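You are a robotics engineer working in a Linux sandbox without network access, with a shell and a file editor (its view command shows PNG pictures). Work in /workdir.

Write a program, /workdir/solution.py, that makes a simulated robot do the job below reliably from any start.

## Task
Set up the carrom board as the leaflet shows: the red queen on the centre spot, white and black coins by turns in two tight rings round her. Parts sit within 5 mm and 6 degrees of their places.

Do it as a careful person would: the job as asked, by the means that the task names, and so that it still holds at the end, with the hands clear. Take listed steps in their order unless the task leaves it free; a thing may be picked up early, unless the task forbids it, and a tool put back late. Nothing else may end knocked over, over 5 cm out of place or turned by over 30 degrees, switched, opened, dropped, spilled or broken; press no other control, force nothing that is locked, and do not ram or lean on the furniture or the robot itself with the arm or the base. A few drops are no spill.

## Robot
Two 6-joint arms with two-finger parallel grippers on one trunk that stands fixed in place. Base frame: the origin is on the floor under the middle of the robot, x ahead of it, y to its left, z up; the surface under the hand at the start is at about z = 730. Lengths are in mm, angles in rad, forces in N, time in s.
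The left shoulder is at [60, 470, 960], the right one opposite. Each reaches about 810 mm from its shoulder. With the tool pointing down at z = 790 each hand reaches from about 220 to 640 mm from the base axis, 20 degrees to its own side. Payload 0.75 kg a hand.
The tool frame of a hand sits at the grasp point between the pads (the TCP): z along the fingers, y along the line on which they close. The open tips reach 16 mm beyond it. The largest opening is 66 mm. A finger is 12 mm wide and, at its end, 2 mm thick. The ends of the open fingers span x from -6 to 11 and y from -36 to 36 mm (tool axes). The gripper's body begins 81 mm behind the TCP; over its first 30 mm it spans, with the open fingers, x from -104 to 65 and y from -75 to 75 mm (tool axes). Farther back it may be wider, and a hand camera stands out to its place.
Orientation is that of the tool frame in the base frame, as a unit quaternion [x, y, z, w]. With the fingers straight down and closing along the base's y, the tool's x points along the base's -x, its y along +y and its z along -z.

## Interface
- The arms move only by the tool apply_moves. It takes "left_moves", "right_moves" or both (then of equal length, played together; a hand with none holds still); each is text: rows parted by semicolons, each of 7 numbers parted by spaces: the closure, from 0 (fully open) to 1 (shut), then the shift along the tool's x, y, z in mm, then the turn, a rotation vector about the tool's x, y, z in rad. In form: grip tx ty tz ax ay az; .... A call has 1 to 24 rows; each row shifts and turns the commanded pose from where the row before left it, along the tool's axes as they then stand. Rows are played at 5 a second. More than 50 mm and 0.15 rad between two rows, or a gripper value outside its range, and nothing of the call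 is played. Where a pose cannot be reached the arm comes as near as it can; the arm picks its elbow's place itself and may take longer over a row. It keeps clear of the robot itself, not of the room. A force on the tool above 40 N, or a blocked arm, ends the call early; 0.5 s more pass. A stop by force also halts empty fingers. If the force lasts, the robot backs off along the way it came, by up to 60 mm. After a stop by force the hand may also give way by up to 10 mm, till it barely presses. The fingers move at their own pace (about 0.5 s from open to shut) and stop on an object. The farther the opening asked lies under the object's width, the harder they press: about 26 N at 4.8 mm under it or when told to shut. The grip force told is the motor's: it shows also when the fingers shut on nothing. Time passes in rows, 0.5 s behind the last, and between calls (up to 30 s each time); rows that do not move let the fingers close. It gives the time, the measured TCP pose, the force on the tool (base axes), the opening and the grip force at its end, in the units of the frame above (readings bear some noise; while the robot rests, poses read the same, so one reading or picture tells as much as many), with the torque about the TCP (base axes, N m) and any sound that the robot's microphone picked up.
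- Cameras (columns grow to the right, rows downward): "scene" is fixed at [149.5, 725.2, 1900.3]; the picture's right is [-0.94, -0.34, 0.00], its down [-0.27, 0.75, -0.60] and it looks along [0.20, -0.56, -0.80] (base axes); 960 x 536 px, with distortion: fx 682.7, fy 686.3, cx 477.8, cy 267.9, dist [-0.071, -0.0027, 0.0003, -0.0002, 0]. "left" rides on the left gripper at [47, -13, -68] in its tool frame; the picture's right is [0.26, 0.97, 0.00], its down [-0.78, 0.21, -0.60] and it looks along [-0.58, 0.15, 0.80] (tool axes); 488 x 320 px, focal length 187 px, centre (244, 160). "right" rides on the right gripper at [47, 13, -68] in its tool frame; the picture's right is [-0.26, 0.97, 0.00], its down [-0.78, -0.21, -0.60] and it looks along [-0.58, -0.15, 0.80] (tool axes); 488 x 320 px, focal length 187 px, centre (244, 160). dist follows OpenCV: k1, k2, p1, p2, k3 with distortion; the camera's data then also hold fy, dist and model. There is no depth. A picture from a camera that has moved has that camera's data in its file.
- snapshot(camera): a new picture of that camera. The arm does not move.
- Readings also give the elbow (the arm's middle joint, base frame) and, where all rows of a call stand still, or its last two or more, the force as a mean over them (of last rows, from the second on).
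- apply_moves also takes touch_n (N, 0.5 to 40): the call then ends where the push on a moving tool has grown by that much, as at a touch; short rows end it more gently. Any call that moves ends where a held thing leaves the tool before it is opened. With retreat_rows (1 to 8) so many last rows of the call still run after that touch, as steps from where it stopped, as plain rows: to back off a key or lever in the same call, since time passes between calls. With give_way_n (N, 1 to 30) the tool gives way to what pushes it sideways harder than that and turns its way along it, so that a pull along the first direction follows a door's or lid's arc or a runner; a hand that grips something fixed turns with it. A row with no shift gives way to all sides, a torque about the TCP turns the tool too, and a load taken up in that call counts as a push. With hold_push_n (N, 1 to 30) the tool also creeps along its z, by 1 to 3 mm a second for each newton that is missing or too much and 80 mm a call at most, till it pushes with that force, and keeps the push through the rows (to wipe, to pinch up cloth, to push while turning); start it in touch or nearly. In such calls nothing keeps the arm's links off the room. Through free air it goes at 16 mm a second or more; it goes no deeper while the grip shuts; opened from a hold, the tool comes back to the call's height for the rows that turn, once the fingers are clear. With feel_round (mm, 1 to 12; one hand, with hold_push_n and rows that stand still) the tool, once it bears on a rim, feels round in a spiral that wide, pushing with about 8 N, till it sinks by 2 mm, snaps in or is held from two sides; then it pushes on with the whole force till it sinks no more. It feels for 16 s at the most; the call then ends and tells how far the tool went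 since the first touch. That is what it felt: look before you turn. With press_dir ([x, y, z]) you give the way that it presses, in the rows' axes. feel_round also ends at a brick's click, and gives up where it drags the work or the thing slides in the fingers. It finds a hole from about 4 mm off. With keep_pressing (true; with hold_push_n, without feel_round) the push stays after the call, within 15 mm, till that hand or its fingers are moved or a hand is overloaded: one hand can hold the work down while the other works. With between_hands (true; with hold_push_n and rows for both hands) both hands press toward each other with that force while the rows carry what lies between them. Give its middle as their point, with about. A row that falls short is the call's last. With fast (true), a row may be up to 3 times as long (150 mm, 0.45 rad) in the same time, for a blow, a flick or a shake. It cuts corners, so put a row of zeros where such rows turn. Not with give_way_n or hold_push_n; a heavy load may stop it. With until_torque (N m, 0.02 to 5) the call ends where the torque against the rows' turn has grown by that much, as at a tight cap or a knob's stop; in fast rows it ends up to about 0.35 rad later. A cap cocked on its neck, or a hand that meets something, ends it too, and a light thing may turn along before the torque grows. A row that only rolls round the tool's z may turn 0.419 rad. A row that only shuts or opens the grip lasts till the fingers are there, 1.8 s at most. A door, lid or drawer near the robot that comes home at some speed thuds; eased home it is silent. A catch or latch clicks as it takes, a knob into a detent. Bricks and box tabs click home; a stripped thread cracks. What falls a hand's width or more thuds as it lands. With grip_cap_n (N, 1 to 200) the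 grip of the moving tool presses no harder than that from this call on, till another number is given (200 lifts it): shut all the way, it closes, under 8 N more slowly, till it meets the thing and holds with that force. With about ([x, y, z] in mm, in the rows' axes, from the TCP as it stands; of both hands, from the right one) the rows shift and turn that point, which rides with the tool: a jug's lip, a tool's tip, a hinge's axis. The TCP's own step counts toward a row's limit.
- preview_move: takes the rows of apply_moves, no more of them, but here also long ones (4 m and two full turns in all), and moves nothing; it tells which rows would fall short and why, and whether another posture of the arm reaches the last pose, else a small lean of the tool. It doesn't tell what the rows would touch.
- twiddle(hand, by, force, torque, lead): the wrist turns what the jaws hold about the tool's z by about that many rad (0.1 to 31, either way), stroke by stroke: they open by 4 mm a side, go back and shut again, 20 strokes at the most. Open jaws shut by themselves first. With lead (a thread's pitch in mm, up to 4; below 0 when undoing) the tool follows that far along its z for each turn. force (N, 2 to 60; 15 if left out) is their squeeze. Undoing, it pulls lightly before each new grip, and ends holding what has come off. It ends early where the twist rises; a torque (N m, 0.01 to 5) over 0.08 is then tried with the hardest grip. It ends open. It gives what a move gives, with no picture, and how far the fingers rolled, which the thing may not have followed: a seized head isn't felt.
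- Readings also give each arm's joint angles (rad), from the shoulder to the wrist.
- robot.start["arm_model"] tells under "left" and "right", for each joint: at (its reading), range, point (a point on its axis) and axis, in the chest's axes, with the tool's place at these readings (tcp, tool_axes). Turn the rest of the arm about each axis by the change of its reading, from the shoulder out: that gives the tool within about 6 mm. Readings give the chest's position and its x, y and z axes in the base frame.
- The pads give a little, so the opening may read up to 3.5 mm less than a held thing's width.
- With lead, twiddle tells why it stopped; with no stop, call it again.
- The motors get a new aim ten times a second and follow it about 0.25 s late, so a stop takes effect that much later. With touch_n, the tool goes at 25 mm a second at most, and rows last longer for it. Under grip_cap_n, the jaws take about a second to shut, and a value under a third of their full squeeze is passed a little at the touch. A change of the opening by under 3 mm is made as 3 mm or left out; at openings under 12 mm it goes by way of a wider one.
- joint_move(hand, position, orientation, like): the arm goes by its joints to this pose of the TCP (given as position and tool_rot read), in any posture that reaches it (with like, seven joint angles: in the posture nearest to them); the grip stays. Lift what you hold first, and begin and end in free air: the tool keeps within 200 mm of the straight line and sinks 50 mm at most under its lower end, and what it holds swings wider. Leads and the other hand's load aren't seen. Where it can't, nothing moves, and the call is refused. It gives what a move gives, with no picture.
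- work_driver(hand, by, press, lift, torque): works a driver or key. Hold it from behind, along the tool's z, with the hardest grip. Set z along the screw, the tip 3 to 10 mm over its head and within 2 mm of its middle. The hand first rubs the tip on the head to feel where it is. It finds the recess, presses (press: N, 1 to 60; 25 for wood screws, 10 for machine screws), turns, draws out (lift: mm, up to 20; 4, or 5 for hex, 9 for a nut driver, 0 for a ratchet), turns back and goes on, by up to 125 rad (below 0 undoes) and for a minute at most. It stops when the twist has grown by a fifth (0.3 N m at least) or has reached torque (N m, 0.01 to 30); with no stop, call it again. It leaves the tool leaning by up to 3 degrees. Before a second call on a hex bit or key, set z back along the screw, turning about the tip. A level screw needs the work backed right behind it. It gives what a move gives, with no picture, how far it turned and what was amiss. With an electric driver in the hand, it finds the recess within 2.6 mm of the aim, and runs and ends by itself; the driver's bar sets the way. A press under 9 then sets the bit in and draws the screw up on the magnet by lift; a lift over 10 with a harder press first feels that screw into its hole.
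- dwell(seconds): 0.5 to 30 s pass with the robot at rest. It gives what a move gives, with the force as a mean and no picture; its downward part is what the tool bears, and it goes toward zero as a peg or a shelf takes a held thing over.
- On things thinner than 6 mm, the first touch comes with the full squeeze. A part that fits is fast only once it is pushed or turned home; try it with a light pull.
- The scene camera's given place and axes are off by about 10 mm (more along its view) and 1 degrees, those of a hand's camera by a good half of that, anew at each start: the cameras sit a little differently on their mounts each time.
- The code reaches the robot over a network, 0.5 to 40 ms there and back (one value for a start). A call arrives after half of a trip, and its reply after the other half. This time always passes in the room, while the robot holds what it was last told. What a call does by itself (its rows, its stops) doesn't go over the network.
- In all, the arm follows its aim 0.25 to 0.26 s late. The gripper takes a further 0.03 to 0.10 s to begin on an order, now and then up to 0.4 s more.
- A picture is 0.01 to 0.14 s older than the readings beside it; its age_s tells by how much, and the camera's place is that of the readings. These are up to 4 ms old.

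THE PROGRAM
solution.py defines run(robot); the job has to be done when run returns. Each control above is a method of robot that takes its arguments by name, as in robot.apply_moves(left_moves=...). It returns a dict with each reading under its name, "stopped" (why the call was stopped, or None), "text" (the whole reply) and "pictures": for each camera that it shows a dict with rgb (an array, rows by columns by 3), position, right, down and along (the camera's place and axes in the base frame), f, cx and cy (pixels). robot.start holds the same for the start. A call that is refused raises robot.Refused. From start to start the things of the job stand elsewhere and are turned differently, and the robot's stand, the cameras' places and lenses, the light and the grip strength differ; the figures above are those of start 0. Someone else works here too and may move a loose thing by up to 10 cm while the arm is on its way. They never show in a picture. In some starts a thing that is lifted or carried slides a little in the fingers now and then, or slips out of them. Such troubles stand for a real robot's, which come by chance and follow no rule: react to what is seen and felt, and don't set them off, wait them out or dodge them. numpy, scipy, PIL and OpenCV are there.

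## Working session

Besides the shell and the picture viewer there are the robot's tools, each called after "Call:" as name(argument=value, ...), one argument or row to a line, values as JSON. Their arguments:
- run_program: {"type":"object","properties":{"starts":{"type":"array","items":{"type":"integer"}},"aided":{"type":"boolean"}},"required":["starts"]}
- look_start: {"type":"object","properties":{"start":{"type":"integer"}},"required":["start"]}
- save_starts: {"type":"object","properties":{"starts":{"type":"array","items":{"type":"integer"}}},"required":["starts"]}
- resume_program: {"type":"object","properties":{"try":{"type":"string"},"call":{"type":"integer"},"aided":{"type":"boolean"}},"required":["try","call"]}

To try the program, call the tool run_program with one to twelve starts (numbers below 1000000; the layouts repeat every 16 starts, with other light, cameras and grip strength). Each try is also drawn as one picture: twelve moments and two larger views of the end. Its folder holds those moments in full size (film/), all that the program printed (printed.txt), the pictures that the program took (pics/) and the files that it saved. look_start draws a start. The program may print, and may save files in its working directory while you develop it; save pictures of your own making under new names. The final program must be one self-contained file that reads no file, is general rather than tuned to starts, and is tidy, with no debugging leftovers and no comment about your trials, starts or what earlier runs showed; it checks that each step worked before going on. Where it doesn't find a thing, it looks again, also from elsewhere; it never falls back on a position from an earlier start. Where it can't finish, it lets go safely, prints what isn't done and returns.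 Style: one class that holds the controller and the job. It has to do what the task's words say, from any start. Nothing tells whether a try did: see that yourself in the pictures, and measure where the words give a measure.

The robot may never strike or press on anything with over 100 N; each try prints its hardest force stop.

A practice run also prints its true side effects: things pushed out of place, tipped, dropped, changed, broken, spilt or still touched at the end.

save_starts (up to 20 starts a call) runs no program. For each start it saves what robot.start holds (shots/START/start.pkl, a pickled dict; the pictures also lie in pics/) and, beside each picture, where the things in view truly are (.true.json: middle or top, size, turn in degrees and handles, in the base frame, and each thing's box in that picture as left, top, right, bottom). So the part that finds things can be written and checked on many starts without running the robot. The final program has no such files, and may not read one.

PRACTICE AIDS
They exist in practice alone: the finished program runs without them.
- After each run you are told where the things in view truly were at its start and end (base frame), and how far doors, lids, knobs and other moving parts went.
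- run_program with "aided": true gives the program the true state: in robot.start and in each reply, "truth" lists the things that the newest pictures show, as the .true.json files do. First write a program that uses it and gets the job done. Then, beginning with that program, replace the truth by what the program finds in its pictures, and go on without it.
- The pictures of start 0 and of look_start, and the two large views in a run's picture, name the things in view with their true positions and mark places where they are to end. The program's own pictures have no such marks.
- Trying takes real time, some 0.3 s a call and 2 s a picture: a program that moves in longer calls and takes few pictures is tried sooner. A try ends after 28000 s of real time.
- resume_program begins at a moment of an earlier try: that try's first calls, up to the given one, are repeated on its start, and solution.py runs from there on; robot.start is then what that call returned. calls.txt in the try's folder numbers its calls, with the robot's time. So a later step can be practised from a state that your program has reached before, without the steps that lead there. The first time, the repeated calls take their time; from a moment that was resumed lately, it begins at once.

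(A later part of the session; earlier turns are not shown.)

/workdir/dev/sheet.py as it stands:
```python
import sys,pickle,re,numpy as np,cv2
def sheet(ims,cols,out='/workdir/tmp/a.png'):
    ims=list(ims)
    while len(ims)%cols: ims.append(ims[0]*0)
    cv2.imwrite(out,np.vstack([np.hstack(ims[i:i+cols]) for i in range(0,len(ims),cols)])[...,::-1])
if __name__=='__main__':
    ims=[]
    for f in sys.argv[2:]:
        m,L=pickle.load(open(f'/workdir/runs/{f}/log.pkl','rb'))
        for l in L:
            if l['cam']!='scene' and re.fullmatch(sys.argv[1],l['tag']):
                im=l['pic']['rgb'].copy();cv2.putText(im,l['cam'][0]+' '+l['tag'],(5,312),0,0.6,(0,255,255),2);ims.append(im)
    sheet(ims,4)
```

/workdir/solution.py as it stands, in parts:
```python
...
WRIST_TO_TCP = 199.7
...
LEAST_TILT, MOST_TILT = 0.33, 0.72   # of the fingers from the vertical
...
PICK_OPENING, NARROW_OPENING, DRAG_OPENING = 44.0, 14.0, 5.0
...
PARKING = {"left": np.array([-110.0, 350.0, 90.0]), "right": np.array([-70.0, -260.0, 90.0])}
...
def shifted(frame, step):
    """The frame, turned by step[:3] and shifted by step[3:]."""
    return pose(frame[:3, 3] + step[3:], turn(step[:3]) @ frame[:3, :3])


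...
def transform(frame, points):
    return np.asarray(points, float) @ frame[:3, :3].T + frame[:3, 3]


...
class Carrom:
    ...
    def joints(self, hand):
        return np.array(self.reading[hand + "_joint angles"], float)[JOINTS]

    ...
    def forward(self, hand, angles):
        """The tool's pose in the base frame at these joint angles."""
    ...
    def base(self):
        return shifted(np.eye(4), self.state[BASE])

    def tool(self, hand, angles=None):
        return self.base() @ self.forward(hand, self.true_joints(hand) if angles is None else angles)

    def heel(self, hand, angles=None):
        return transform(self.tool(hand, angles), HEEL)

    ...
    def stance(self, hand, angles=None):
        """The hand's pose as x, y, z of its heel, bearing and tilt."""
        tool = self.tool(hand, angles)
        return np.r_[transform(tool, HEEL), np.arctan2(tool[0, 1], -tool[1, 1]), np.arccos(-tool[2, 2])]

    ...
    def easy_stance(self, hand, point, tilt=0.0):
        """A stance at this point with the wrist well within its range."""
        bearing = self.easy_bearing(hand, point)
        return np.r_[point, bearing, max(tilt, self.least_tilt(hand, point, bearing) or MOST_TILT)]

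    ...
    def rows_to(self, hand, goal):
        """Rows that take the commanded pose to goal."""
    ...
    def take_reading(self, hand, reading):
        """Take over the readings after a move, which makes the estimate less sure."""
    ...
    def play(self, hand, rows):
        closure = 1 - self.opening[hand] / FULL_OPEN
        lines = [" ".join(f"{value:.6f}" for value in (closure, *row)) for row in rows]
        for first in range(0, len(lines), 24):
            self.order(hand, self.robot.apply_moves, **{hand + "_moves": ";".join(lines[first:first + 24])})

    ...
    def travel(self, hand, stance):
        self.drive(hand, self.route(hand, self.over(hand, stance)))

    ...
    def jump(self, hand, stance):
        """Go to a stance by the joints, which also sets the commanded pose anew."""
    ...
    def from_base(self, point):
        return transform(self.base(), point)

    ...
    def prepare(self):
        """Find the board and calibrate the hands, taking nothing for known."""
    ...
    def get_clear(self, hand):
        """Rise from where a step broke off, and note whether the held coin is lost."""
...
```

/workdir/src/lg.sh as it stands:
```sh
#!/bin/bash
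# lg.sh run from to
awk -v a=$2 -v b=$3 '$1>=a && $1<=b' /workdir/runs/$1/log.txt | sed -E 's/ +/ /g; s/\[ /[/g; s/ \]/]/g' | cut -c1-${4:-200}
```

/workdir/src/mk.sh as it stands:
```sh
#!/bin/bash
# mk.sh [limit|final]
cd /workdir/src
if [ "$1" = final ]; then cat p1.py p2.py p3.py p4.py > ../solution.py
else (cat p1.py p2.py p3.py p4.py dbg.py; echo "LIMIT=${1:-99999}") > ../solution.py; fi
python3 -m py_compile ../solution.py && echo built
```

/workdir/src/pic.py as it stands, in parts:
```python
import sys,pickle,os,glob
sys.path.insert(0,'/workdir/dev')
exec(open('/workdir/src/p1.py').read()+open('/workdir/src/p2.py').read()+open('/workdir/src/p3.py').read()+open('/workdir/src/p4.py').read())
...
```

Call:
run_program(
  starts=[253,254,256,264],
)

```text
start 253: the program ran to its end; ended at 1317 s after 1029 calls; force stops 1, the hardest at 40 N; side effects: none; picture: runs/048_start253/film.png
truly, at the start (base frame, mm): carrom board middle [538.0, -97.0, 744.0], turned -90.0 degrees; red queen middle [541.0, 298.0, 740.0], turned -9.0 degrees; white carrom coin middle [333.0, 267.0, 740.0], turned -9.0 degrees; white carrom coin middle [383.0, 263.0, 740.0], turned -9.0 degrees; white carrom coin middle [435.0, 254.0, 740.0], turned -9.0 degrees; white carrom coin middle [482.0, 249.0, 740.0], turned -9.0 degrees; white carrom coin middle [535.0, 238.0, 740.0], turned -9.0 degrees; white carrom coin middle [343.0, 327.0, 740.0], turned -9.0 degrees; white carrom coin middle [395.0, 320.0, 740.0], turned -9.0 degrees; white carrom coin middle [442.0, 311.0, 740.0], turned -9.0 degrees; white carrom coin middle [493.0, 306.0, 740.0], turned -9.0 degrees; black carrom coin middle [357.0, -496.0, 740.0], turned 5.0 degrees; black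 carrom coin middle [411.0, -489.0, 740.0], turned 5.0 degrees; black carrom coin middle [461.0, -485.0, 740.0], turned 5.0 degrees; black carrom coin middle [508.0, -478.0, 740.0], turned 5.0 degrees; black carrom coin middle [558.0, -476.0, 740.0], turned 5.0 degrees
truly, at the end (base frame, mm): carrom board middle [538.0, -96.0, 744.0], turned -90.0 degrees; red queen middle [539.0, -97.0, 748.0], turned 39.0 degrees; white carrom coin middle [570.0, -149.0, 748.0], turned 3.0 degrees; white carrom coin middle [478.0, -97.0, 748.0], turned -23.0 degrees; white carrom coin middle [570.0, -43.0, 748.0], turned -44.0 degrees; white carrom coin middle [522.0, -123.0, 748.0], turned -38.0 degrees; white carrom coin middle [524.0, -69.0, 748.0], turned -132.0 degrees; white carrom coin middle [508.0, -150.0, 748.0], turned -8.0 degrees; white carrom coin middle [507.0, -43.0, 748.0], turned -48.0 degrees; white carrom coin middle [570.0, -96.0, 748.0], turned -38.0 degrees; white carrom coin middle [600.0, -96.0, 748.0], turned -43.0 degrees; black carrom coin middle [508.0, -96.0, 748.0], turned 21.0 degrees; black carrom coin middle [538.0, -150.0, 748.0], turned -67.0 degrees; black carrom coin middle [585.0, -123.0, 748.0], turned 30.0 degrees; black carrom coin middle [554.0, -70.0, 748.0], turned 33.0 degrees; black carrom coin middle [491.0, -70.0, 748.0], turned 14.0 degrees
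dropped at call 222
Beginning anew: the fingers did not get down round a black coin.
Beginning anew: the fingers missed a black coin.
Beginning anew: the fingers did not get down round a black coin.
Beginning anew: the fingers did not get down round a white coin.
Beginning anew: the fingers did not get down round a white coin.
Beginning anew: the fingers did not get down round a red coin.
Beginning anew: a black coin is no longer where it was seen.
Beginning anew: the fingers did not get down round a black coin.
Beginning anew: the right arm: stopped in row 2 (right hand): the force on the tool passed its limit at 40 N (the readings are from after the stop); the commanded pose is now the measured one.
The board is set up; no coin is more than 1.7 mm off.
calls 1029 real 659 err w0.7 b0.4 b1.7 b0.5 w0.6 w0.3 w1.4 w1.1 r0.5 b0.2 b0.7 b0.3 b0.3 w1.1 w0.7 w1.6 b0.3 b1.1 w0.5 | search52 search54 search222 search242 recover353 recover369 recover381 recover461 search466 recover524 recover622 recover675 search680 recover763 15

start 254: the program ran to its end; ended at 1363 s after 1070 calls; force stops 0; side effects: none; picture: runs/048_start254/film.png
truly, at the start (base frame, mm): carrom board middle [538.0, -97.0, 744.0], turned -90.0 degrees; red queen middle [535.0, 307.0, 740.0], turned -7.0 degrees; white carrom coin middle [328.0, 270.0, 740.0], turned -7.0 degrees; white carrom coin middle [378.0, 268.0, 740.0], turned -7.0 degrees; white carrom coin middle [430.0, 260.0, 740.0], turned -7.0 degrees; white carrom coin middle [478.0, 256.0, 740.0], turned -7.0 degrees; white carrom coin middle [530.0, 247.0, 740.0], turned -7.0 degrees; white carrom coin middle [336.0, 331.0, 740.0], turned -7.0 degrees; white carrom coin middle [388.0, 324.0, 740.0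], turned -7.0 degrees; white carrom coin middle [436.0, 317.0, 740.0], turned -7.0 degrees; white carrom coin middle [487.0, 314.0, 740.0], turned -7.0 degrees; black carrom coin middle [323.0, -498.0, 740.0], turned -1.0 degrees; black carrom coin middle [377.0, -496.0, 740.0], turned -1.0 degrees; black carrom coin middle [427.0, -497.0, 740.0], turned -1.0 degrees; black carrom coin middle [475.0, -495.0, 740.0], turned -1.0 degrees; black carrom coin middle [525.0, -498.0, 740.0], turned -1.0 degrees
truly, at the end (base frame, mm): carrom board middle [540.0, -95.0, 744.0], turned -90.0 degrees; red queen middle [540.0, -96.0, 748.0], turned 29.0 degrees; white carrom coin middle [509.0, -149.0, 748.0], turned -21.0 degrees; white carrom coin middle [572.0, -147.0, 748.0], turned -4.0 degrees; white carrom coin middle [570.0, -42.0, 748.0], turned -38.0 degrees; white carrom coin middle [525.0, -67.0, 748.0], turned -37.0 degrees; white carrom coin middle [524.0, -123.0, 748.0], turned -21.0 degrees; white carrom coin middle [478.0, -95.0, 748.0], turned -22.0 degrees; white carrom coin middle [570.0, -95.0, 748.0], turned -22.0 degrees; white carrom coin middle [510.0, -41.0, 748.0], turned -39.0 degrees; white carrom coin middle [601.0, -95.0, 748.0], turned -43.0 degrees; black carrom coin middle [493.0, -122.0, 748.0], turned -54.0 degrees; black carrom coin middle [493.0, -68.0, 748.0], turned 9.0 degrees; black carrom coin middle [586.0, -121.0, 748.0], turned 11.0 degrees; black carrom coin middle [540.0, -42.0, 748.0], turned 12.0 degrees; black carrom coin middle [555.0, -68.0, 748.0], turned 31.0 degrees
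dropped at call 223
Beginning anew: the fingers did not get down round a black coin.
Beginning anew: the fingers did not get down round a white coin.
Beginning anew: the fingers did not get down round a black coin.
Beginning anew: the left arm: stopped in row 20 (left hand): the held thing left the tool; the commanded pose is now the measured one.
The board is set up; no coin is more than 2.1 mm off.
calls 1070 real 695 err w0.2 b0.8 b0.6 b0.9 w0.1 w1.7 w0.1 w1.5 r0.3 b0.8 b0.4 b0.3 b0.4 w1.3 w0.6 w2.1 b0.6 b1.7 w0.3 | search52 search54 search223 search315 recover442 recover543 search548 recover770 drag775 search809 recover864 search998 12

start 256: the program ran to its end; ended at 1624 s after 1234 calls; force stops 7, the hardest at 43 N; side effects: none; picture: runs/048_start256/film.png
truly, at the start (base frame, mm): carrom board middle [539.0, -110.0, 744.0], turned -90.0 degrees; red queen middle [526.0, 281.0, 740.0], turned -3.0 degrees; white carrom coin middle [322.0, 228.0, 740.0], turned -3.0 degrees; white carrom coin middle [372.0, 230.0, 740.0], turned -3.0 degrees; white carrom coin middle [425.0, 226.0, 740.0], turned -3.0 degrees; white carrom coin middle [472.0, 226.0, 740.0], turned -3.0 degrees; white carrom coin middle [526.0, 220.0, 740.0], turned -3.0 degrees; white carrom coin middle [326.0, 289.0, 740.0], turned -3.0 degrees; white carrom coin middle [378.0, 287.0, 740.0], turned -3.0 degrees; white carrom coin middle [426.0, 283.0, 740.0], turned -3.0 degrees; white carrom coin middle [477.0, 283.0, 740.0], turned -3.0 degrees; black carrom coin middle [331.0, -532.0, 740.0], turned 6.0 degrees; black carrom coin middle [384.0, -524.0, 740.0], turned 6.0 degrees; black carrom coin middle [434.0, -518.0, 740.0], turned 6.0 degrees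; black carrom coin middle [482.0, -511.0, 740.0], turned 6.0 degrees; black carrom coin middle [531.0, -507.0, 740.0], turned 6.0 degrees
truly, at the end (base frame, mm): carrom board middle [540.0, -109.0, 744.0], turned -90.0 degrees; red queen middle [540.0, -109.0, 748.0], turned -164.0 degrees; white carrom coin middle [466.0, 156.0, 734.0], turned 12.0 degrees; white carrom coin middle [479.0, -110.0, 748.0], turned -18.0 degrees; white carrom coin middle [571.0, -164.0, 748.0], turned -8.0 degrees; white carrom coin middle [571.0, -110.0, 748.0], turned -36.0 degrees; white carrom coin middle [524.0, -83.0, 748.0], turned -67.0 degrees; white carrom coin middle [525.0, -137.0, 748.0], turned -16.0 degrees; white carrom coin middle [511.0, -57.0, 748.0], turned -42.0 degrees; white carrom coin middle [602.0, -109.0, 748.0], turned -42.0 degrees; white carrom coin middle [570.0, -56.0, 748.0], turned -50.0 degrees; black carrom coin middle [586.0, -137.0, 748.0], turned 6.0 degrees; black carrom coin middle [494.0, -136.0, 748.0], turned -68.0 degrees; black carrom coin middle [541.0, -56.0, 748.0], turned 23.0 degrees; black carrom coin middle [586.0, -82.0, 748.0], turned 23.0 degrees; black carrom coin middle [344.0, -608.0, 734.0], turned -61.0 degrees
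dropped at call 220
Beginning anew: the fingers did not get down round a white coin.
Beginning anew: a red coin is no longer where it was seen.
Beginning anew: the fingers missed a red coin.
Beginning anew: a red coin is no longer where it was seen.
Beginning anew: a red coin is no longer where it was seen.
Beginning anew: a red coin is no longer where it was seen.
Beginning anew: the fingers did not get down round a black coin.
Beginning anew: the right arm: stopped in row 21 (right hand): the force on the tool passed its limit at 42 N (the readings are from after the stop); the commanded pose is now the measured one.
Beginning anew: a black coin is no longer where it was seen.
Beginning anew: the fingers did not get down round a black coin.
Beginning anew: the right arm: stopped in row 24 (right hand): the force on the tool passed its limit at 42 N (the readings are from after the stop); the commanded pose is now the measured one.
Beginning anew: the right arm: stopped in row 24 (right hand): the force on the tool passed its limit at 40 N (the readings are from after the stop); the commanded pose is now the measured one.
Beginning anew: the right arm: stopped in row 10 (right hand): the force on the tool passed its limit at 40 N (the readings are from after the stop); the commanded pose is now the measured one.
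Beginning anew: the right arm: stopped in row 23 (right hand): the force on the tool passed its limit at 40 N (the readings are from after the stop); the commanded pose is now the measured one.
Beginning anew: the right arm: stopped in row 24 (right hand): the force on the tool passed its limit at 40 N (the readings are from after the stop); the commanded pose is now the measured one.
Beginning anew: the right arm: stopped in row 21 (right hand): the force on the tool passed its limit at 43 N (the readings are from after the stop); the commanded pose is now the measured one.
Giving up: the arms keep running into something.
Not done: the black coin at [ -0. -53.] mm from the centre spot.
Not done: the white coin at [-31. -53.] mm from the centre spot.
calls 1234 real 847 err w0.1 b0.4 b0.9 b0.6 w1.3 w1.6 w0.7 w0.2 r0.2 b0.9 b0.8 b0.5 b0.7 w0.5 w0.9 w0.6 b1.1 - - | search52 search54 search220 search244 recover388 recover559 search564 recover579 recover587 search592 recover615 search621 recover643 recover678 31

start 264: the program ran to its end; ended at 1629 s after 1277 calls; force stops 0; side effects: none; picture: runs/048_start264/film.png
truly, at the start (base frame, mm): carrom board middle [588.0, -147.0, 744.0], turned -90.0 degrees; red queen middle [594.0, 253.0, 740.0], turned -6.0 degrees; white carrom coin middle [388.0, 210.0, 740.0], turned -6.0 degrees; white carrom coin middle [438.0, 209.0, 740.0], turned -6.0 degrees; white carrom coin middle [491.0, 203.0, 740.0], turned -6.0 degrees; white carrom coin middle [538.0, 201.0, 740.0], turned -6.0 degrees; white carrom coin middle [591.0, 192.0, 740.0], turned -6.0 degrees; white carrom coin middle [395.0, 271.0, 740.0], turned -6.0 degrees; white carrom coin middle [446.0, 266.0, 740.0], turned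 -6.0 degrees; white carrom coin middle [494.0, 260.0, 740.0], turned -6.0 degrees; white carrom coin middle [546.0, 258.0, 740.0], turned -6.0 degrees; black carrom coin middle [373.0, -541.0, 740.0], turned 2.0 degrees; black carrom coin middle [428.0, -537.0, 740.0], turned 2.0 degrees; black carrom coin middle [478.0, -535.0, 740.0], turned 2.0 degrees; black carrom coin middle [526.0, -531.0, 740.0], turned 2.0 degrees; black carrom coin middle [575.0, -531.0, 740.0], turned 2.0 degrees
truly, at the end (base frame, mm): carrom board middle [590.0, -146.0, 744.0], turned -90.0 degrees; red queen middle [589.0, -145.0, 748.0], turned 8.0 degrees; white carrom coin middle [622.0, -198.0, 748.0], turned 3.0 degrees; white carrom coin middle [528.0, -146.0, 748.0], turned 4.0 degrees; white carrom coin middle [621.0, -91.0, 748.0], turned -34.0 degrees; white carrom coin middle [575.0, -118.0, 748.0], turned -29.0 degrees; white carrom coin middle [560.0, -198.0, 748.0], turned -57.0 degrees; white carrom coin middle [574.0, -172.0, 748.0], turned -9.0 degrees; white carrom coin middle [621.0, -146.0, 748.0], turned -21.0 degrees; white carrom coin middle [559.0, -93.0, 748.0], turned -26.0 degrees; white carrom coin middle [652.0, -144.0, 748.0], turned -43.0 degrees; black carrom coin middle [559.0, -145.0, 748.0], turned -22.0 degrees; black carrom coin middle [590.0, -198.0, 748.0], turned -26.0 degrees; black carrom coin middle [604.0, -172.0, 748.0], turned 30.0 degrees; black carrom coin middle [543.0, -172.0, 748.0], turned 33.0 degrees; black carrom coin middle [605.0, -119.0, 748.0], turned 37.0 degrees
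dropped at call 214
Beginning anew: a black coin is no longer where it was seen.
Beginning anew: the fingers did not get down round a white coin.
Beginning anew: a black coin is no longer where it was seen.
Beginning anew: a black coin is no longer where it was seen.
Beginning anew: the fingers missed a white coin.
Beginning anew: the fingers did not get down round a white coin.
Beginning anew: a white coin is no longer where it was seen.
Beginning anew: the fingers missed a black coin.
Beginning anew: a black coin is no longer where it was seen.
The board is set up; no coin is more than 2.1 mm off.
calls 1277 real 842 err w1.9 b1.6 b0.9 b0.7 w1.6 w0.4 w0.2 w1.0 r0.9 b2.1 b0.6 b1.2 b0.7 w0.8 w0.3 w2.0 b0.7 b1.3 w1.0 | search52 search54 search214 search240 search302 recover374 recover500 search505 recover689 search694 recover716 recover870 recover889 recover913 20
```

```bash
cd /workdir/src && grep -n "STOP\|PICK right\|DRAG" /workdir/runs/048_start256/log.txt | sed -E 's/ +/ /g; s/the right arm: stopped in//; s/\(right hand\): the force on the tool passed its limit//' | cut -d: -f2- | tail -28 | cut -c1-150; n=$(grep STOP /workdir/runs/048_start256/log.txt | head -1 | cut -d' ' -f1); ./lg.sh 048_start256 $((n-8)) $((n+8)) 170
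```

```text
648 PICK right red [-153.8 70.7 -0.1] [ 80.1 18.9] t 833.0 414
670 PICK right black [-168.8 -288.5 -12.6] [ 66.9 18.9] t 858.4 428
683 PICK right black [-198. -499.8 -17.3] [ 54.2 18.9] t 878.7 439
684 STOP  row 21  at 4 [-181.6 -451.3 52.2]
691 PICK right black [-207.1 -424.4 -14.4] [ 58.2 18.9] t 895.6 446
715 PICK right black [ -53.3 -279.9 -8.2] [ 50.9 18.9] t 928.6 462
724 PICK right black [ -62.6 -275.9 -11.9] [ 60.8 18.9] t 944.6 470
738 DRAG black [ 1. -210.1 -0. ] [ -2.2 -180. 0. ]
770 PICK right black [ 4.7 -193.7 -0.1] [ 68.5 18.9] t 990.3 498
792 DRAG black [-138.9 -214.2 0. ] [-103.5 -147.3 0. ]
812 PICK right black [-134.1 -198.2 -0. ] [ 79.3 18.9] t 1038.1 526
835 PICK right black [ -62.7 -276. -13.6] [ 88.2 18.9] t 1067.3 541
876 PICK right white [-134.8 89.8 0. ] [ 79.7 18.9] t 1122.2 569
919 PICK right white [-153.5 98.9 -0. ] [ 81.8 18.9] t 1176.7 595
962 PICK right white [-151.8 97.9 -0. ] [ 81.7 18.9] t 1231.1 624
985 PICK right black [-168.6 -289.2 -14.2] [ 89.6 18.9] t 1260.2 641
1010 PICK right black [-198.1 -500.4 -13.3] [ 67.7 18.9] t 1292.0 658
1011 STOP  row 24  at 4 [-180.5 -443.2 53.2]
1018 DRAG black [-199.4 -500.2 -16.9] [-186.5 -473.1 -16.9]
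1019 STOP  row 24  at 4 [-203. -484.7 50.3]
1204 PICK right black [-198.4 -498.2 -14. ] [ 54.5 18.9] t 1561.9 822
1206 STOP  row 10  at 4 [-178.4 -452.7 55.2]
1213 PICK right black [-199.1 -498.7 -17.3] [ 68.1 18.9] t 1579.5 830
1214 STOP  row 23  at 4 [-173.4 -446.4 50.7]
1221 DRAG black [-197.1 -501.9 -7.7] [-184.7 -474.5 -7.7]
1222 STOP  row 24  at 4 [-201.4 -486.5 48. ]
1230 PICK right black [-198.6 -499.9 -15.7] [ 54.2 18.9] t 1614.7 844
1231 STOP  row 21  at 4 [-182. -450.5 53. ]
676 drive r 4 goal [-173.4 -294.7 -19.6] err [7.2 0.2 8.7] dq [14 61 -19 0 0 0] lag [4 21 -6 4 -3 5]
677 look 0 heel [-166.3 -294.5 -10.9] [67.2 19.1] corr [0. 0. 0.]
677 coin [-171.1 -289.5 -19.] rel [2.7 6.4 -8.1] sup 0.62
678 drive r 1 goal [-166.3 -294.5 -10.9] err [0.7 -0.1 0.8] dq [0 0 0 0 0 0] lag [0 -7 -7 9 -1 -3]
678 RECOVER
679 drive r 8 goal [-165.5 -294.5 42.] err [2.7 -1.2 2.5] dq [0 -222 93 0 0 0] lag [4 -28 4 21 -3 -17]
680 drive r 6 goal [-175.2 -317.6 110.] err [-0.4 -1.3 1.2] dq [-78 -182 -121 -435 378 471] lag [4 -29 -16 -3 1 14]
681 look 0 heel [-175.6 -318.9 111.2] [65.1 19.] corr [0. 0. 0.]
681 seen b-169.8,-290.2,-16(0.8) b-206.5,-428.5,-14(0.5)
682 drive r 15 goal [-13.2 -21.2 90.] err [-0.6 -0.9 -1.2] dq [659 718 -1048 -261 113 963] lag [4 -5 -17 -2 5 7]
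683 look 1 heel [-13.6 -22.2 88.7] [60. 18.9] corr [0.2 -0.1 -0.1]
683 seen w-29.3,53.6,-0(1.0) w-15.6,26.5,-0(1.0) r-0.2,0.4,0(0.9) w62.7,0.7,-0(0.9) w31.3,-0.6,0(0.9) b14.9,27.0,0(0.8) b46.2,27.1,-0(0.6) b0.9,53.0,-0(0.6) w30.9,53.4,0(
683 STATE w0.1 b0.4 b0.9 b0.6 w1.3 w1.5 w0.8 w0.2 r0.4 - - - - - - - - - - | loose bbbbbbwwww
683 PICK right black [-198. -499.8 -17.3] [54.2 18.9] t 878.7 439
684 STOP the right arm: stopped in row 21 (right hand): the force on the tool passed its limit at 4 [-181.6 -451.3 52.2]
684 RECOVER
688 drive r 8 goal [-201.1 -466.9 110.] err [-0.2 -0.8 2.7] dq [-707 -333 362 58 63 -383] lag [1 -24 3 3 -2 -3]
689 look 0 heel [-201.2 -467.7 112.7] [36.3 18.9] corr [0. 0. 0.]
689 seen b-207.1,-424.4,-14(0.8) b-171.0,-293.4,-12(0.6) b-198.1,-500.4,-13(0.4)
690 drive r 21 goal [-13.2 -21.2 90.] err [-0.6 -0.4 -0.2] dq [1177 735 -1062 -257 104 974] lag [2 -4 -16 0 4 1]
691 look 1 heel [-14.3 -21.2 90.] [60. 18.9] corr [-0.4 0.4 0.2]
691 seen w-15.5,26.5,-0(1.0) w62.7,0.7,0(0.9) r-0.2,0.3,0(0.9) w-29.3,53.5,-0(0.9) w31.3,-0.6,0(0.9) b15.0,27.0,0(0.7) b46.2,27.0,-0(0.7) b0.9,53.2,-0(0.6) w30.9,53.4,0(0
691 STATE w0.2 b0.4 b0.9 b0.6 w1.3 w1.6 w0.8 w0.2 r0.4 - - - - - - - - - - | loose bbbbbbwwww
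691 PICK right black [-207.1 -424.4 -14.4] [58.2 18.9] t 895.6 446
```

View /workdir/runs/048_start256/film.png

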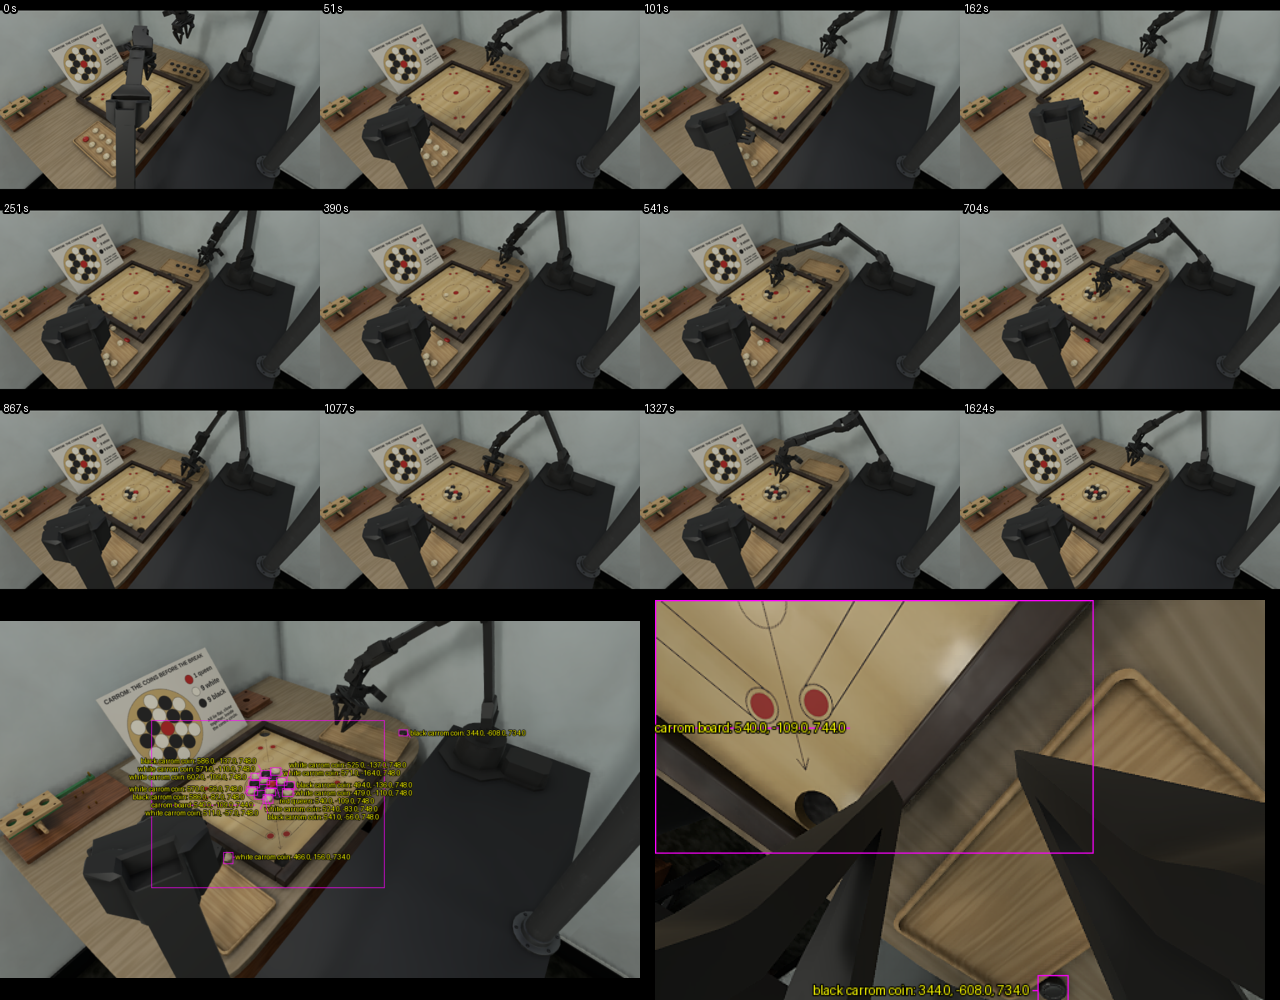

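```bash
cd /workdir && ls shots | tr '\n' ' ' | cut -c1-300; echo; python3 - <<'E'
import sys,cv2,glob
sys.path.insert(0,'/workdir/dev')
from sheet import sheet
ims=[]
for s in range(16):
    f=glob.glob(f'/workdir/shots/{s}/pics/*scene.png')
    if not f: continue
    im=cv2.imread(f[0])[...,::-1].copy();im=cv2.resize(im,None,fx=.5,fy=.5,interpolation=cv2.INTER_AREA)
    cv2.putText(im,str(s),(5,im.shape[0]-8),0,0.7,(0,255,255),2);ims.append(im)
sheet(ims,4)
E
```

```text
0 1 10 100 101 102 103 104 105 106 107 108 109 11 110 111 112 113 114 115 116 117 118 119 12 120 121 122 123 124 125 126 127 128 129 13 130 131 132 133 134 135 136 137 138 139 14 140 141 142 143 144 145 146 147 148 149 15 150 151 152 153 154 155 156 157 158 159 160 161 162 163 164 165 166 167 168 16
```

View /workdir/tmp/a.png

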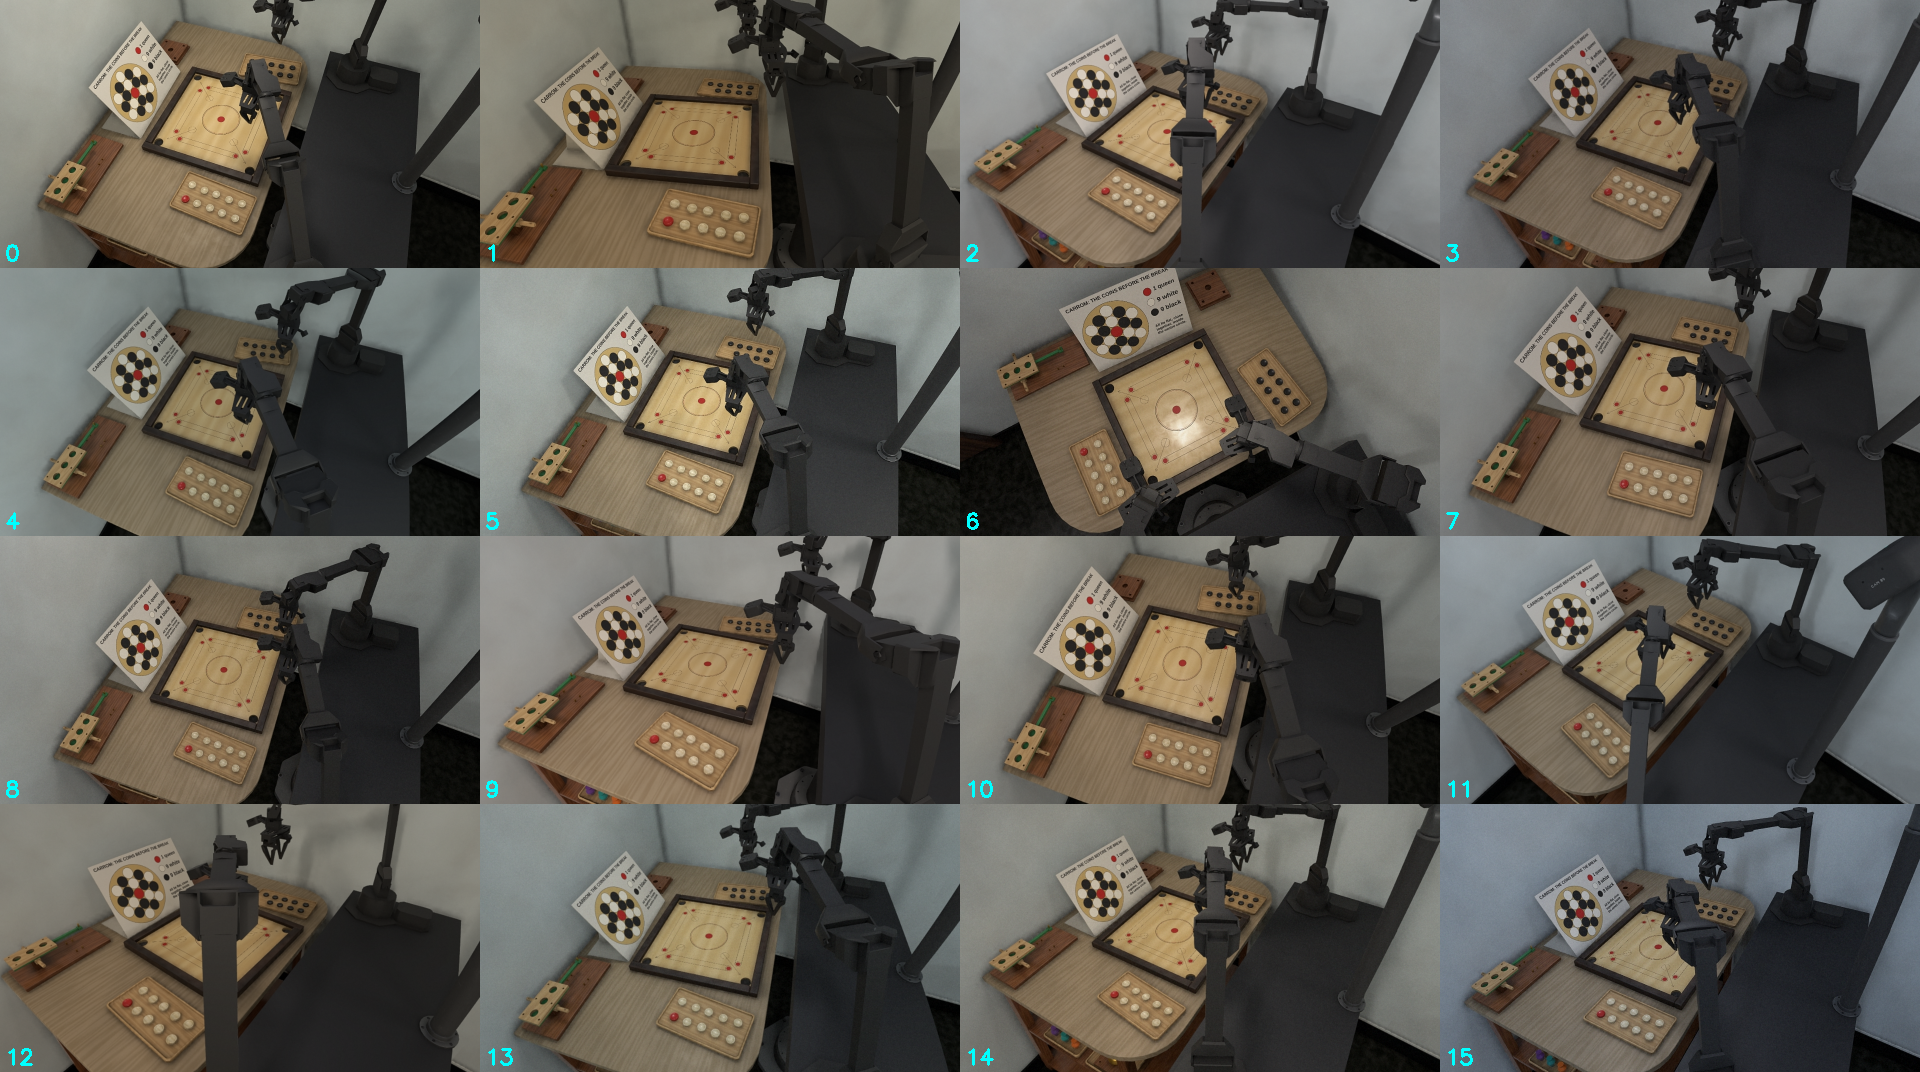

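```bash
cd /workdir/src && cat > x_wall.py <<'E'

class Exp(Dbg):
    def set_up(s):
        s.prepare();h='right';s.opening[h]=PICK_OPENING
        B=np.linalg.inv(s.base())
        for x,b in ((360,5),(360,30),(360,55),(360,85),(480,40),(480,75)):
            try:
                st=np.r_[s.from_base((x,-480,800)),np.radians(b),LEAST_TILT]
                s.travel(h,st)
                goal=shifted(s.command[h],np.array([0,0,0,0,-200.,0]))
                rows=s.rows_to(h,goal);c=1-PICK_OPENING/66
                r=s.robot.apply_moves(right_moves=';'.join(' '.join('%f'%v for v in (c,*row)) for row in rows),touch_n=18)
                s.take_reading(h,r);T=B@s.tool(h)
                print(x,b,'heel',transform(B,s.heel(h)),np.degrees(s.stance(h)[3:]),'wrist',transform(T,(0,0,-WRIST_TO_TCP)),'F',r['right_contact_force'],'M',r['right_torque'],(r['stopped'] or '')[:30])
                s.command[h]=s.forward(h,s.joints(h))
                s.play(h,s.rows_to(h,shifted(s.command[h],np.array([0,0,0,0,80.,30]))));s.jump(h,s.easy_stance(h,PARKING[h]))
            except Interrupted as e: print(e);s.get_clear(h)
Dbg=Exp
E
./mk.sh 2500 && cat x_wall.py >> ../solution.py && python3 -m py_compile ../solution.py
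```

```text
built
```

Call:
run_program(
  starts=[0,2,9],
)

```text
start 0: the program ran to its end; ended at 117 s after 76 calls; force stops 0; side effects: none; picture: runs/049_start0/film.png
truly, at the start (base frame, mm): carrom board middle [539.0, -110.0, 744.0], turned -90.0 degrees; red queen middle [526.0, 281.0, 740.0], turned -3.0 degrees; white carrom coin middle [322.0, 228.0, 740.0], turned -3.0 degrees; white carrom coin middle [372.0, 230.0, 740.0], turned -3.0 degrees; white carrom coin middle [425.0, 226.0, 740.0], turned -3.0 degrees; white carrom coin middle [472.0, 226.0, 740.0], turned -3.0 degrees; white carrom coin middle [526.0, 220.0, 740.0], turned -3.0 degrees; white carrom coin middle [326.0, 289.0, 740.0], turned -3.0 degrees; white carrom coin middle [378.0, 287.0, 740.0], turned -3.0 degrees; white carrom coin middle [426.0, 283.0, 740.0], turned -3.0 degrees; white carrom coin middle [477.0, 283.0, 740.0], turned -3.0 degrees; black carrom coin middle [331.0, -532.0, 740.0], turned 6.0 degrees; black carrom coin middle [384.0, -524.0, 740.0], turned 6.0 degrees; black carrom coin middle [434.0, -518.0, 740.0], turned 6.0 degrees; black carrom coin middle [482.0, -511.0, 740.0], turned 6.0 degrees; black carrom coin middle [531.0, -507.0, 740.0], turned 6.0 degrees
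truly, at the end (base frame, mm): carrom board middle [539.0, -110.0, 744.0], turned -90.0 degrees; red queen middle [526.0, 281.0, 740.0], turned -3.0 degrees; white carrom coin middle [322.0, 228.0, 740.0], turned -3.0 degrees; white carrom coin middle [372.0, 230.0, 740.0], turned -3.0 degrees; white carrom coin middle [425.0, 226.0, 740.0], turned -3.0 degrees; white carrom coin middle [472.0, 226.0, 740.0], turned -3.0 degrees; white carrom coin middle [526.0, 220.0, 740.0], turned -3.0 degrees; white carrom coin middle [326.0, 289.0, 740.0], turned -3.0 degrees; white carrom coin middle [378.0, 287.0, 740.0], turned -3.0 degrees; white carrom coin middle [426.0, 283.0, 740.0], turned -3.0 degrees; white carrom coin middle [477.0, 283.0, 740.0], turned -3.0 degrees; black carrom coin middle [331.0, -532.0, 740.0], turned 6.0 degrees; black carrom coin middle [384.0, -524.0, 740.0], turned 6.0 degrees; black carrom coin middle [434.0, -518.0, 740.0], turned 6.0 degrees; black carrom coin middle [328.0, -474.0, 740.0], turned 6.0 degrees; black carrom coin middle [375.0, -464.0, 740.0], turned 6.0 degrees
360 5 heel [ 368.3 -617.7  808. ] [  7.2  21.3] wrist [ 297.4 -634.4 1012.2] F [1.8, -1.9, 1.5] M [0.25, 0.03, -0.02] stopped in row 4 (right hand):
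360 30 heel [ 365.5 -603.7  804.6] [ 28.7  20.7] wrist [ 304.4 -639.2 1009.6] F [4.0, -4.1, 1.7] M [0.3, 0.11, -0.09] stopped in row 4 (right hand):
360 55 heel [ 364.7 -568.7  807.2] [ 54.2  20.2] wrist [ 323.3 -623.8 1012.7] F [4.0, -3.3, 2.8] M [0.21, 0.14, -0.07] stopped in row 3 (right hand):
360 85 heel [ 360.9 -559.3  806.5] [ 84.8  19.4] wrist [ 352.8 -624.9 1012.9] F [3.3, -3.3, 1.6] M [0.23, 0.22, -0.01] stopped in row 3 (right hand):
480 40 heel [ 488.5 -603.6  803.6] [ 36.9  20.5] wrist [ 437.9 -651.9 1008.8] F [8.3, -4.4, 1.1] M [0.2, 0.28, -0.02] stopped in row 4 (right hand):
480 75 heel [ 484.4 -573.5  800.9] [ 74.   20.1] wrist [ 470.6 -641.  1006.5] F [9.2, -3.7, 0.9] M [0.26, 0.28, 0.06] stopped in row 3 (right hand):
calls 76 real 37 err - - - - - - - - - - - - - - - - - - - | 0

start 2: the program ran to its end; ended at 127 s after 76 calls; force stops 0; side effects: none; picture: runs/049_start2/film.png
truly, at the start (base frame, mm): carrom board middle [538.0, -147.0, 744.0], turned -90.0 degrees; red queen middle [546.0, 232.0, 740.0], turned -2.0 degrees; white carrom coin middle [344.0, 175.0, 740.0], turned -2.0 degrees; white carrom coin middle [394.0, 178.0, 740.0], turned -2.0 degrees; white carrom coin middle [447.0, 175.0, 740.0], turned -2.0 degrees; white carrom coin middle [494.0, 175.0, 740.0], turned -2.0 degrees; white carrom coin middle [547.0, 171.0, 740.0], turned -2.0 degrees; white carrom coin middle [346.0, 237.0, 740.0], turned -2.0 degrees; white carrom coin middle [398.0, 235.0, 740.0], turned -2.0 degrees; white carrom coin middle [446.0, 232.0, 740.0], turned -2.0 degrees; white carrom coin middle [498.0, 233.0, 740.0], turned -2.0 degrees; black carrom coin middle [328.0, -538.0, 740.0], turned 1.0 degrees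; black carrom coin middle [383.0, -535.0, 740.0], turned 1.0 degrees; black carrom coin middle [433.0, -534.0, 740.0], turned 1.0 degrees; black carrom coin middle [481.0, -531.0, 740.0], turned 1.0 degrees; black carrom coin middle [530.0, -532.0, 740.0], turned 1.0 degrees
truly, at the end (base frame, mm): carrom board middle [538.0, -147.0, 744.0], turned -90.0 degrees; red queen middle [546.0, 232.0, 740.0], turned -2.0 degrees; white carrom coin middle [344.0, 175.0, 740.0], turned -2.0 degrees; white carrom coin middle [394.0, 178.0, 740.0], turned -2.0 degrees; white carrom coin middle [447.0, 175.0, 740.0], turned -2.0 degrees; white carrom coin middle [494.0, 175.0, 740.0], turned -2.0 degrees; white carrom coin middle [346.0, 237.0, 740.0], turned -2.0 degrees; white carrom coin middle [398.0, 235.0, 740.0], turned -2.0 degrees; white carrom coin middle [446.0, 232.0, 740.0], turned -2.0 degrees; white carrom coin middle [498.0, 233.0, 740.0], turned -2.0 degrees; black carrom coin middle [328.0, -538.0, 740.0], turned 1.0 degrees; black carrom coin middle [383.0, -535.0, 740.0], turned 1.0 degrees; black carrom coin middle [433.0, -534.0, 740.0], turned 1.0 degrees; black carrom coin middle [481.0, -531.0, 740.0], turned 1.0 degrees; black carrom coin middle [530.0, -532.0, 740.0], turned 1.0 degrees; black carrom coin middle [331.0, -480.0, 740.0], turned 1.0 degrees
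360 5 heel [ 361.7 -663.7  805.5] [  5.6  19.3] wrist [ 296.2 -670.3 1012. ] F [-0.7, -0.3, 2.5] M [0.25, 0.06, -0.02] stopped in row 5 (right hand):
360 30 heel [ 364.5 -647.3  806.4] [ 28.2  19.8] wrist [ 305.4 -680.2 1012.3] F [4.8, -4.1, 1.2] M [0.15, 0.1, -0.32] stopped in row 5 (right hand):
360 55 heel [ 363.9 -612.1  806.5] [ 53.7  19.3] wrist [ 323.7 -664.4 1013. ] F [3.0, -0.9, 2.9] M [-0.03, 0.13, -0.21] stopped in row 4 (right hand):
360 85 heel [ 362.7 -601.9  806.4] [ 84.7  19.1] wrist [ 355.9 -666.6 1013.2] F [4.0, -2.4, 2.2] M [0.05, 0.17, -0.09] stopped in row 4 (right hand):
480 40 heel [ 488.7 -645.4  802.3] [ 37.3  19.6] wrist [ 438.6 -689.6 1008.6] F [7.6, -4.9, 0.3] M [0.22, 0.21, -0.14] stopped in row 5 (right hand):
480 75 heel [ 483.8 -614.8  800.1] [ 74.5  19.3] wrist [ 470.1 -679.1 1006.7] F [9.8, -4.7, -0.3] M [0.18, 0.25, 0.11] stopped in row 4 (right hand):
calls 76 real 41 err - - - - - - - - - - - - - - - - - - - | 0

start 9: the program ran to its end; ended at 122 s after 77 calls; force stops 0; side effects: none; picture: runs/049_start9/film.png
truly, at the start (base frame, mm): carrom board middle [638.0, -97.0, 744.0], turned -90.0 degrees; red queen middle [665.0, 313.0, 740.0], turned -12.0 degrees; white carrom coin middle [455.0, 295.0, 740.0], turned -12.0 degrees; white carrom coin middle [505.0, 288.0, 740.0], turned -12.0 degrees; white carrom coin middle [556.0, 275.0, 740.0], turned -12.0 degrees; white carrom coin middle [603.0, 267.0, 740.0], turned -12.0 degrees; white carrom coin middle [654.0, 253.0, 740.0], turned -12.0 degrees; white carrom coin middle [469.0, 355.0, 740.0], turned -12.0 degrees; white carrom coin middle [519.0, 343.0, 740.0], turned -12.0 degrees; white carrom coin middle [566.0, 332.0, 740.0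], turned -12.0 degrees; white carrom coin middle [617.0, 324.0, 740.0], turned -12.0 degrees; black carrom coin middle [452.0, -516.0, 740.0], turned 8.0 degrees; black carrom coin middle [506.0, -506.0, 740.0], turned 8.0 degrees; black carrom coin middle [555.0, -498.0, 740.0], turned 8.0 degrees; black carrom coin middle [602.0, -489.0, 740.0], turned 8.0 degrees; black carrom coin middle [652.0, -484.0, 740.0], turned 8.0 degrees
truly, at the end (base frame, mm): carrom board middle [638.0, -97.0, 744.0], turned -90.0 degrees; red queen middle [665.0, 313.0, 740.0], turned -12.0 degrees; white carrom coin middle [455.0, 295.0, 740.0], turned -12.0 degrees; white carrom coin middle [505.0, 288.0, 740.0], turned -12.0 degrees; white carrom coin middle [556.0, 275.0, 740.0], turned -12.0 degrees; white carrom coin middle [603.0, 267.0, 740.0], turned -12.0 degrees; white carrom coin middle [654.0, 253.0, 740.0], turned -12.0 degrees; white carrom coin middle [469.0, 355.0, 740.0], turned -12.0 degrees; white carrom coin middle [519.0, 343.0, 740.0], turned -12.0 degrees; white carrom coin middle [566.0, 332.0, 740.0], turned -12.0 degrees; white carrom coin middle [617.0, 324.0, 740.0], turned -12.0 degrees; black carrom coin middle [452.0, -516.0, 740.0], turned 8.0 degrees; black carrom coin middle [506.0, -506.0, 740.0], turned 8.0 degrees; black carrom coin middle [555.0, -498.0, 740.0], turned 8.0 degrees; black carrom coin middle [602.0, -489.0, 740.0], turned 8.0 degrees; black carrom coin middle [652.0, -484.0, 740.0], turned 8.0 degrees
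360 5 heel [ 364.  -603.8  807.6] [  6.6  20.3] wrist [ 295.7 -615.6 1013. ] F [0.0, -1.2, 0.7] M [0.28, 0.12, 0.01] stopped in row 4 (right hand):
360 30 heel [ 363.4 -588.5  806.7] [ 28.3  20. ] wrist [ 304.6 -623.4 1012.4] F [1.5, -1.0, 1.1] M [0.31, -0.03, -0.23] stopped in row 4 (right hand):
360 55 heel [ 364.  -554.2  807.2] [ 54.2  19.6] wrist [ 323.5 -607.2 1013.4] F [2.8, -2.4, 2.8] M [0.22, 0.11, -0.13] stopped in row 3 (right hand):
360 85 heel [ 360.5 -544.   807.1] [ 84.4  19.2] wrist [ 353.5 -609.  1013.8] F [2.0, -0.5, 3.2] M [0.01, 0.17, -0.07] stopped in row 2 (right hand):
480 40 heel [ 485.6 -586.1  810. ] [ 38.9  20.1] wrist [ 433.2 -630.1 1015.6] F [8.3, -3.2, 0.2] M [0.23, 0.29, 0.07] stopped in row 4 (right hand):
480 75 heel [ 479.1 -556.8  800.1] [ 74.6  19.6] wrist [ 465.1 -622.2 1006.3] F [5.5, -1.8, 0.8] M [0.18, 0.25, 0.08] stopped in row 3 (right hand):
calls 77 real 39 err - - - - - - - - - - - - - - - - - - - | 0
```

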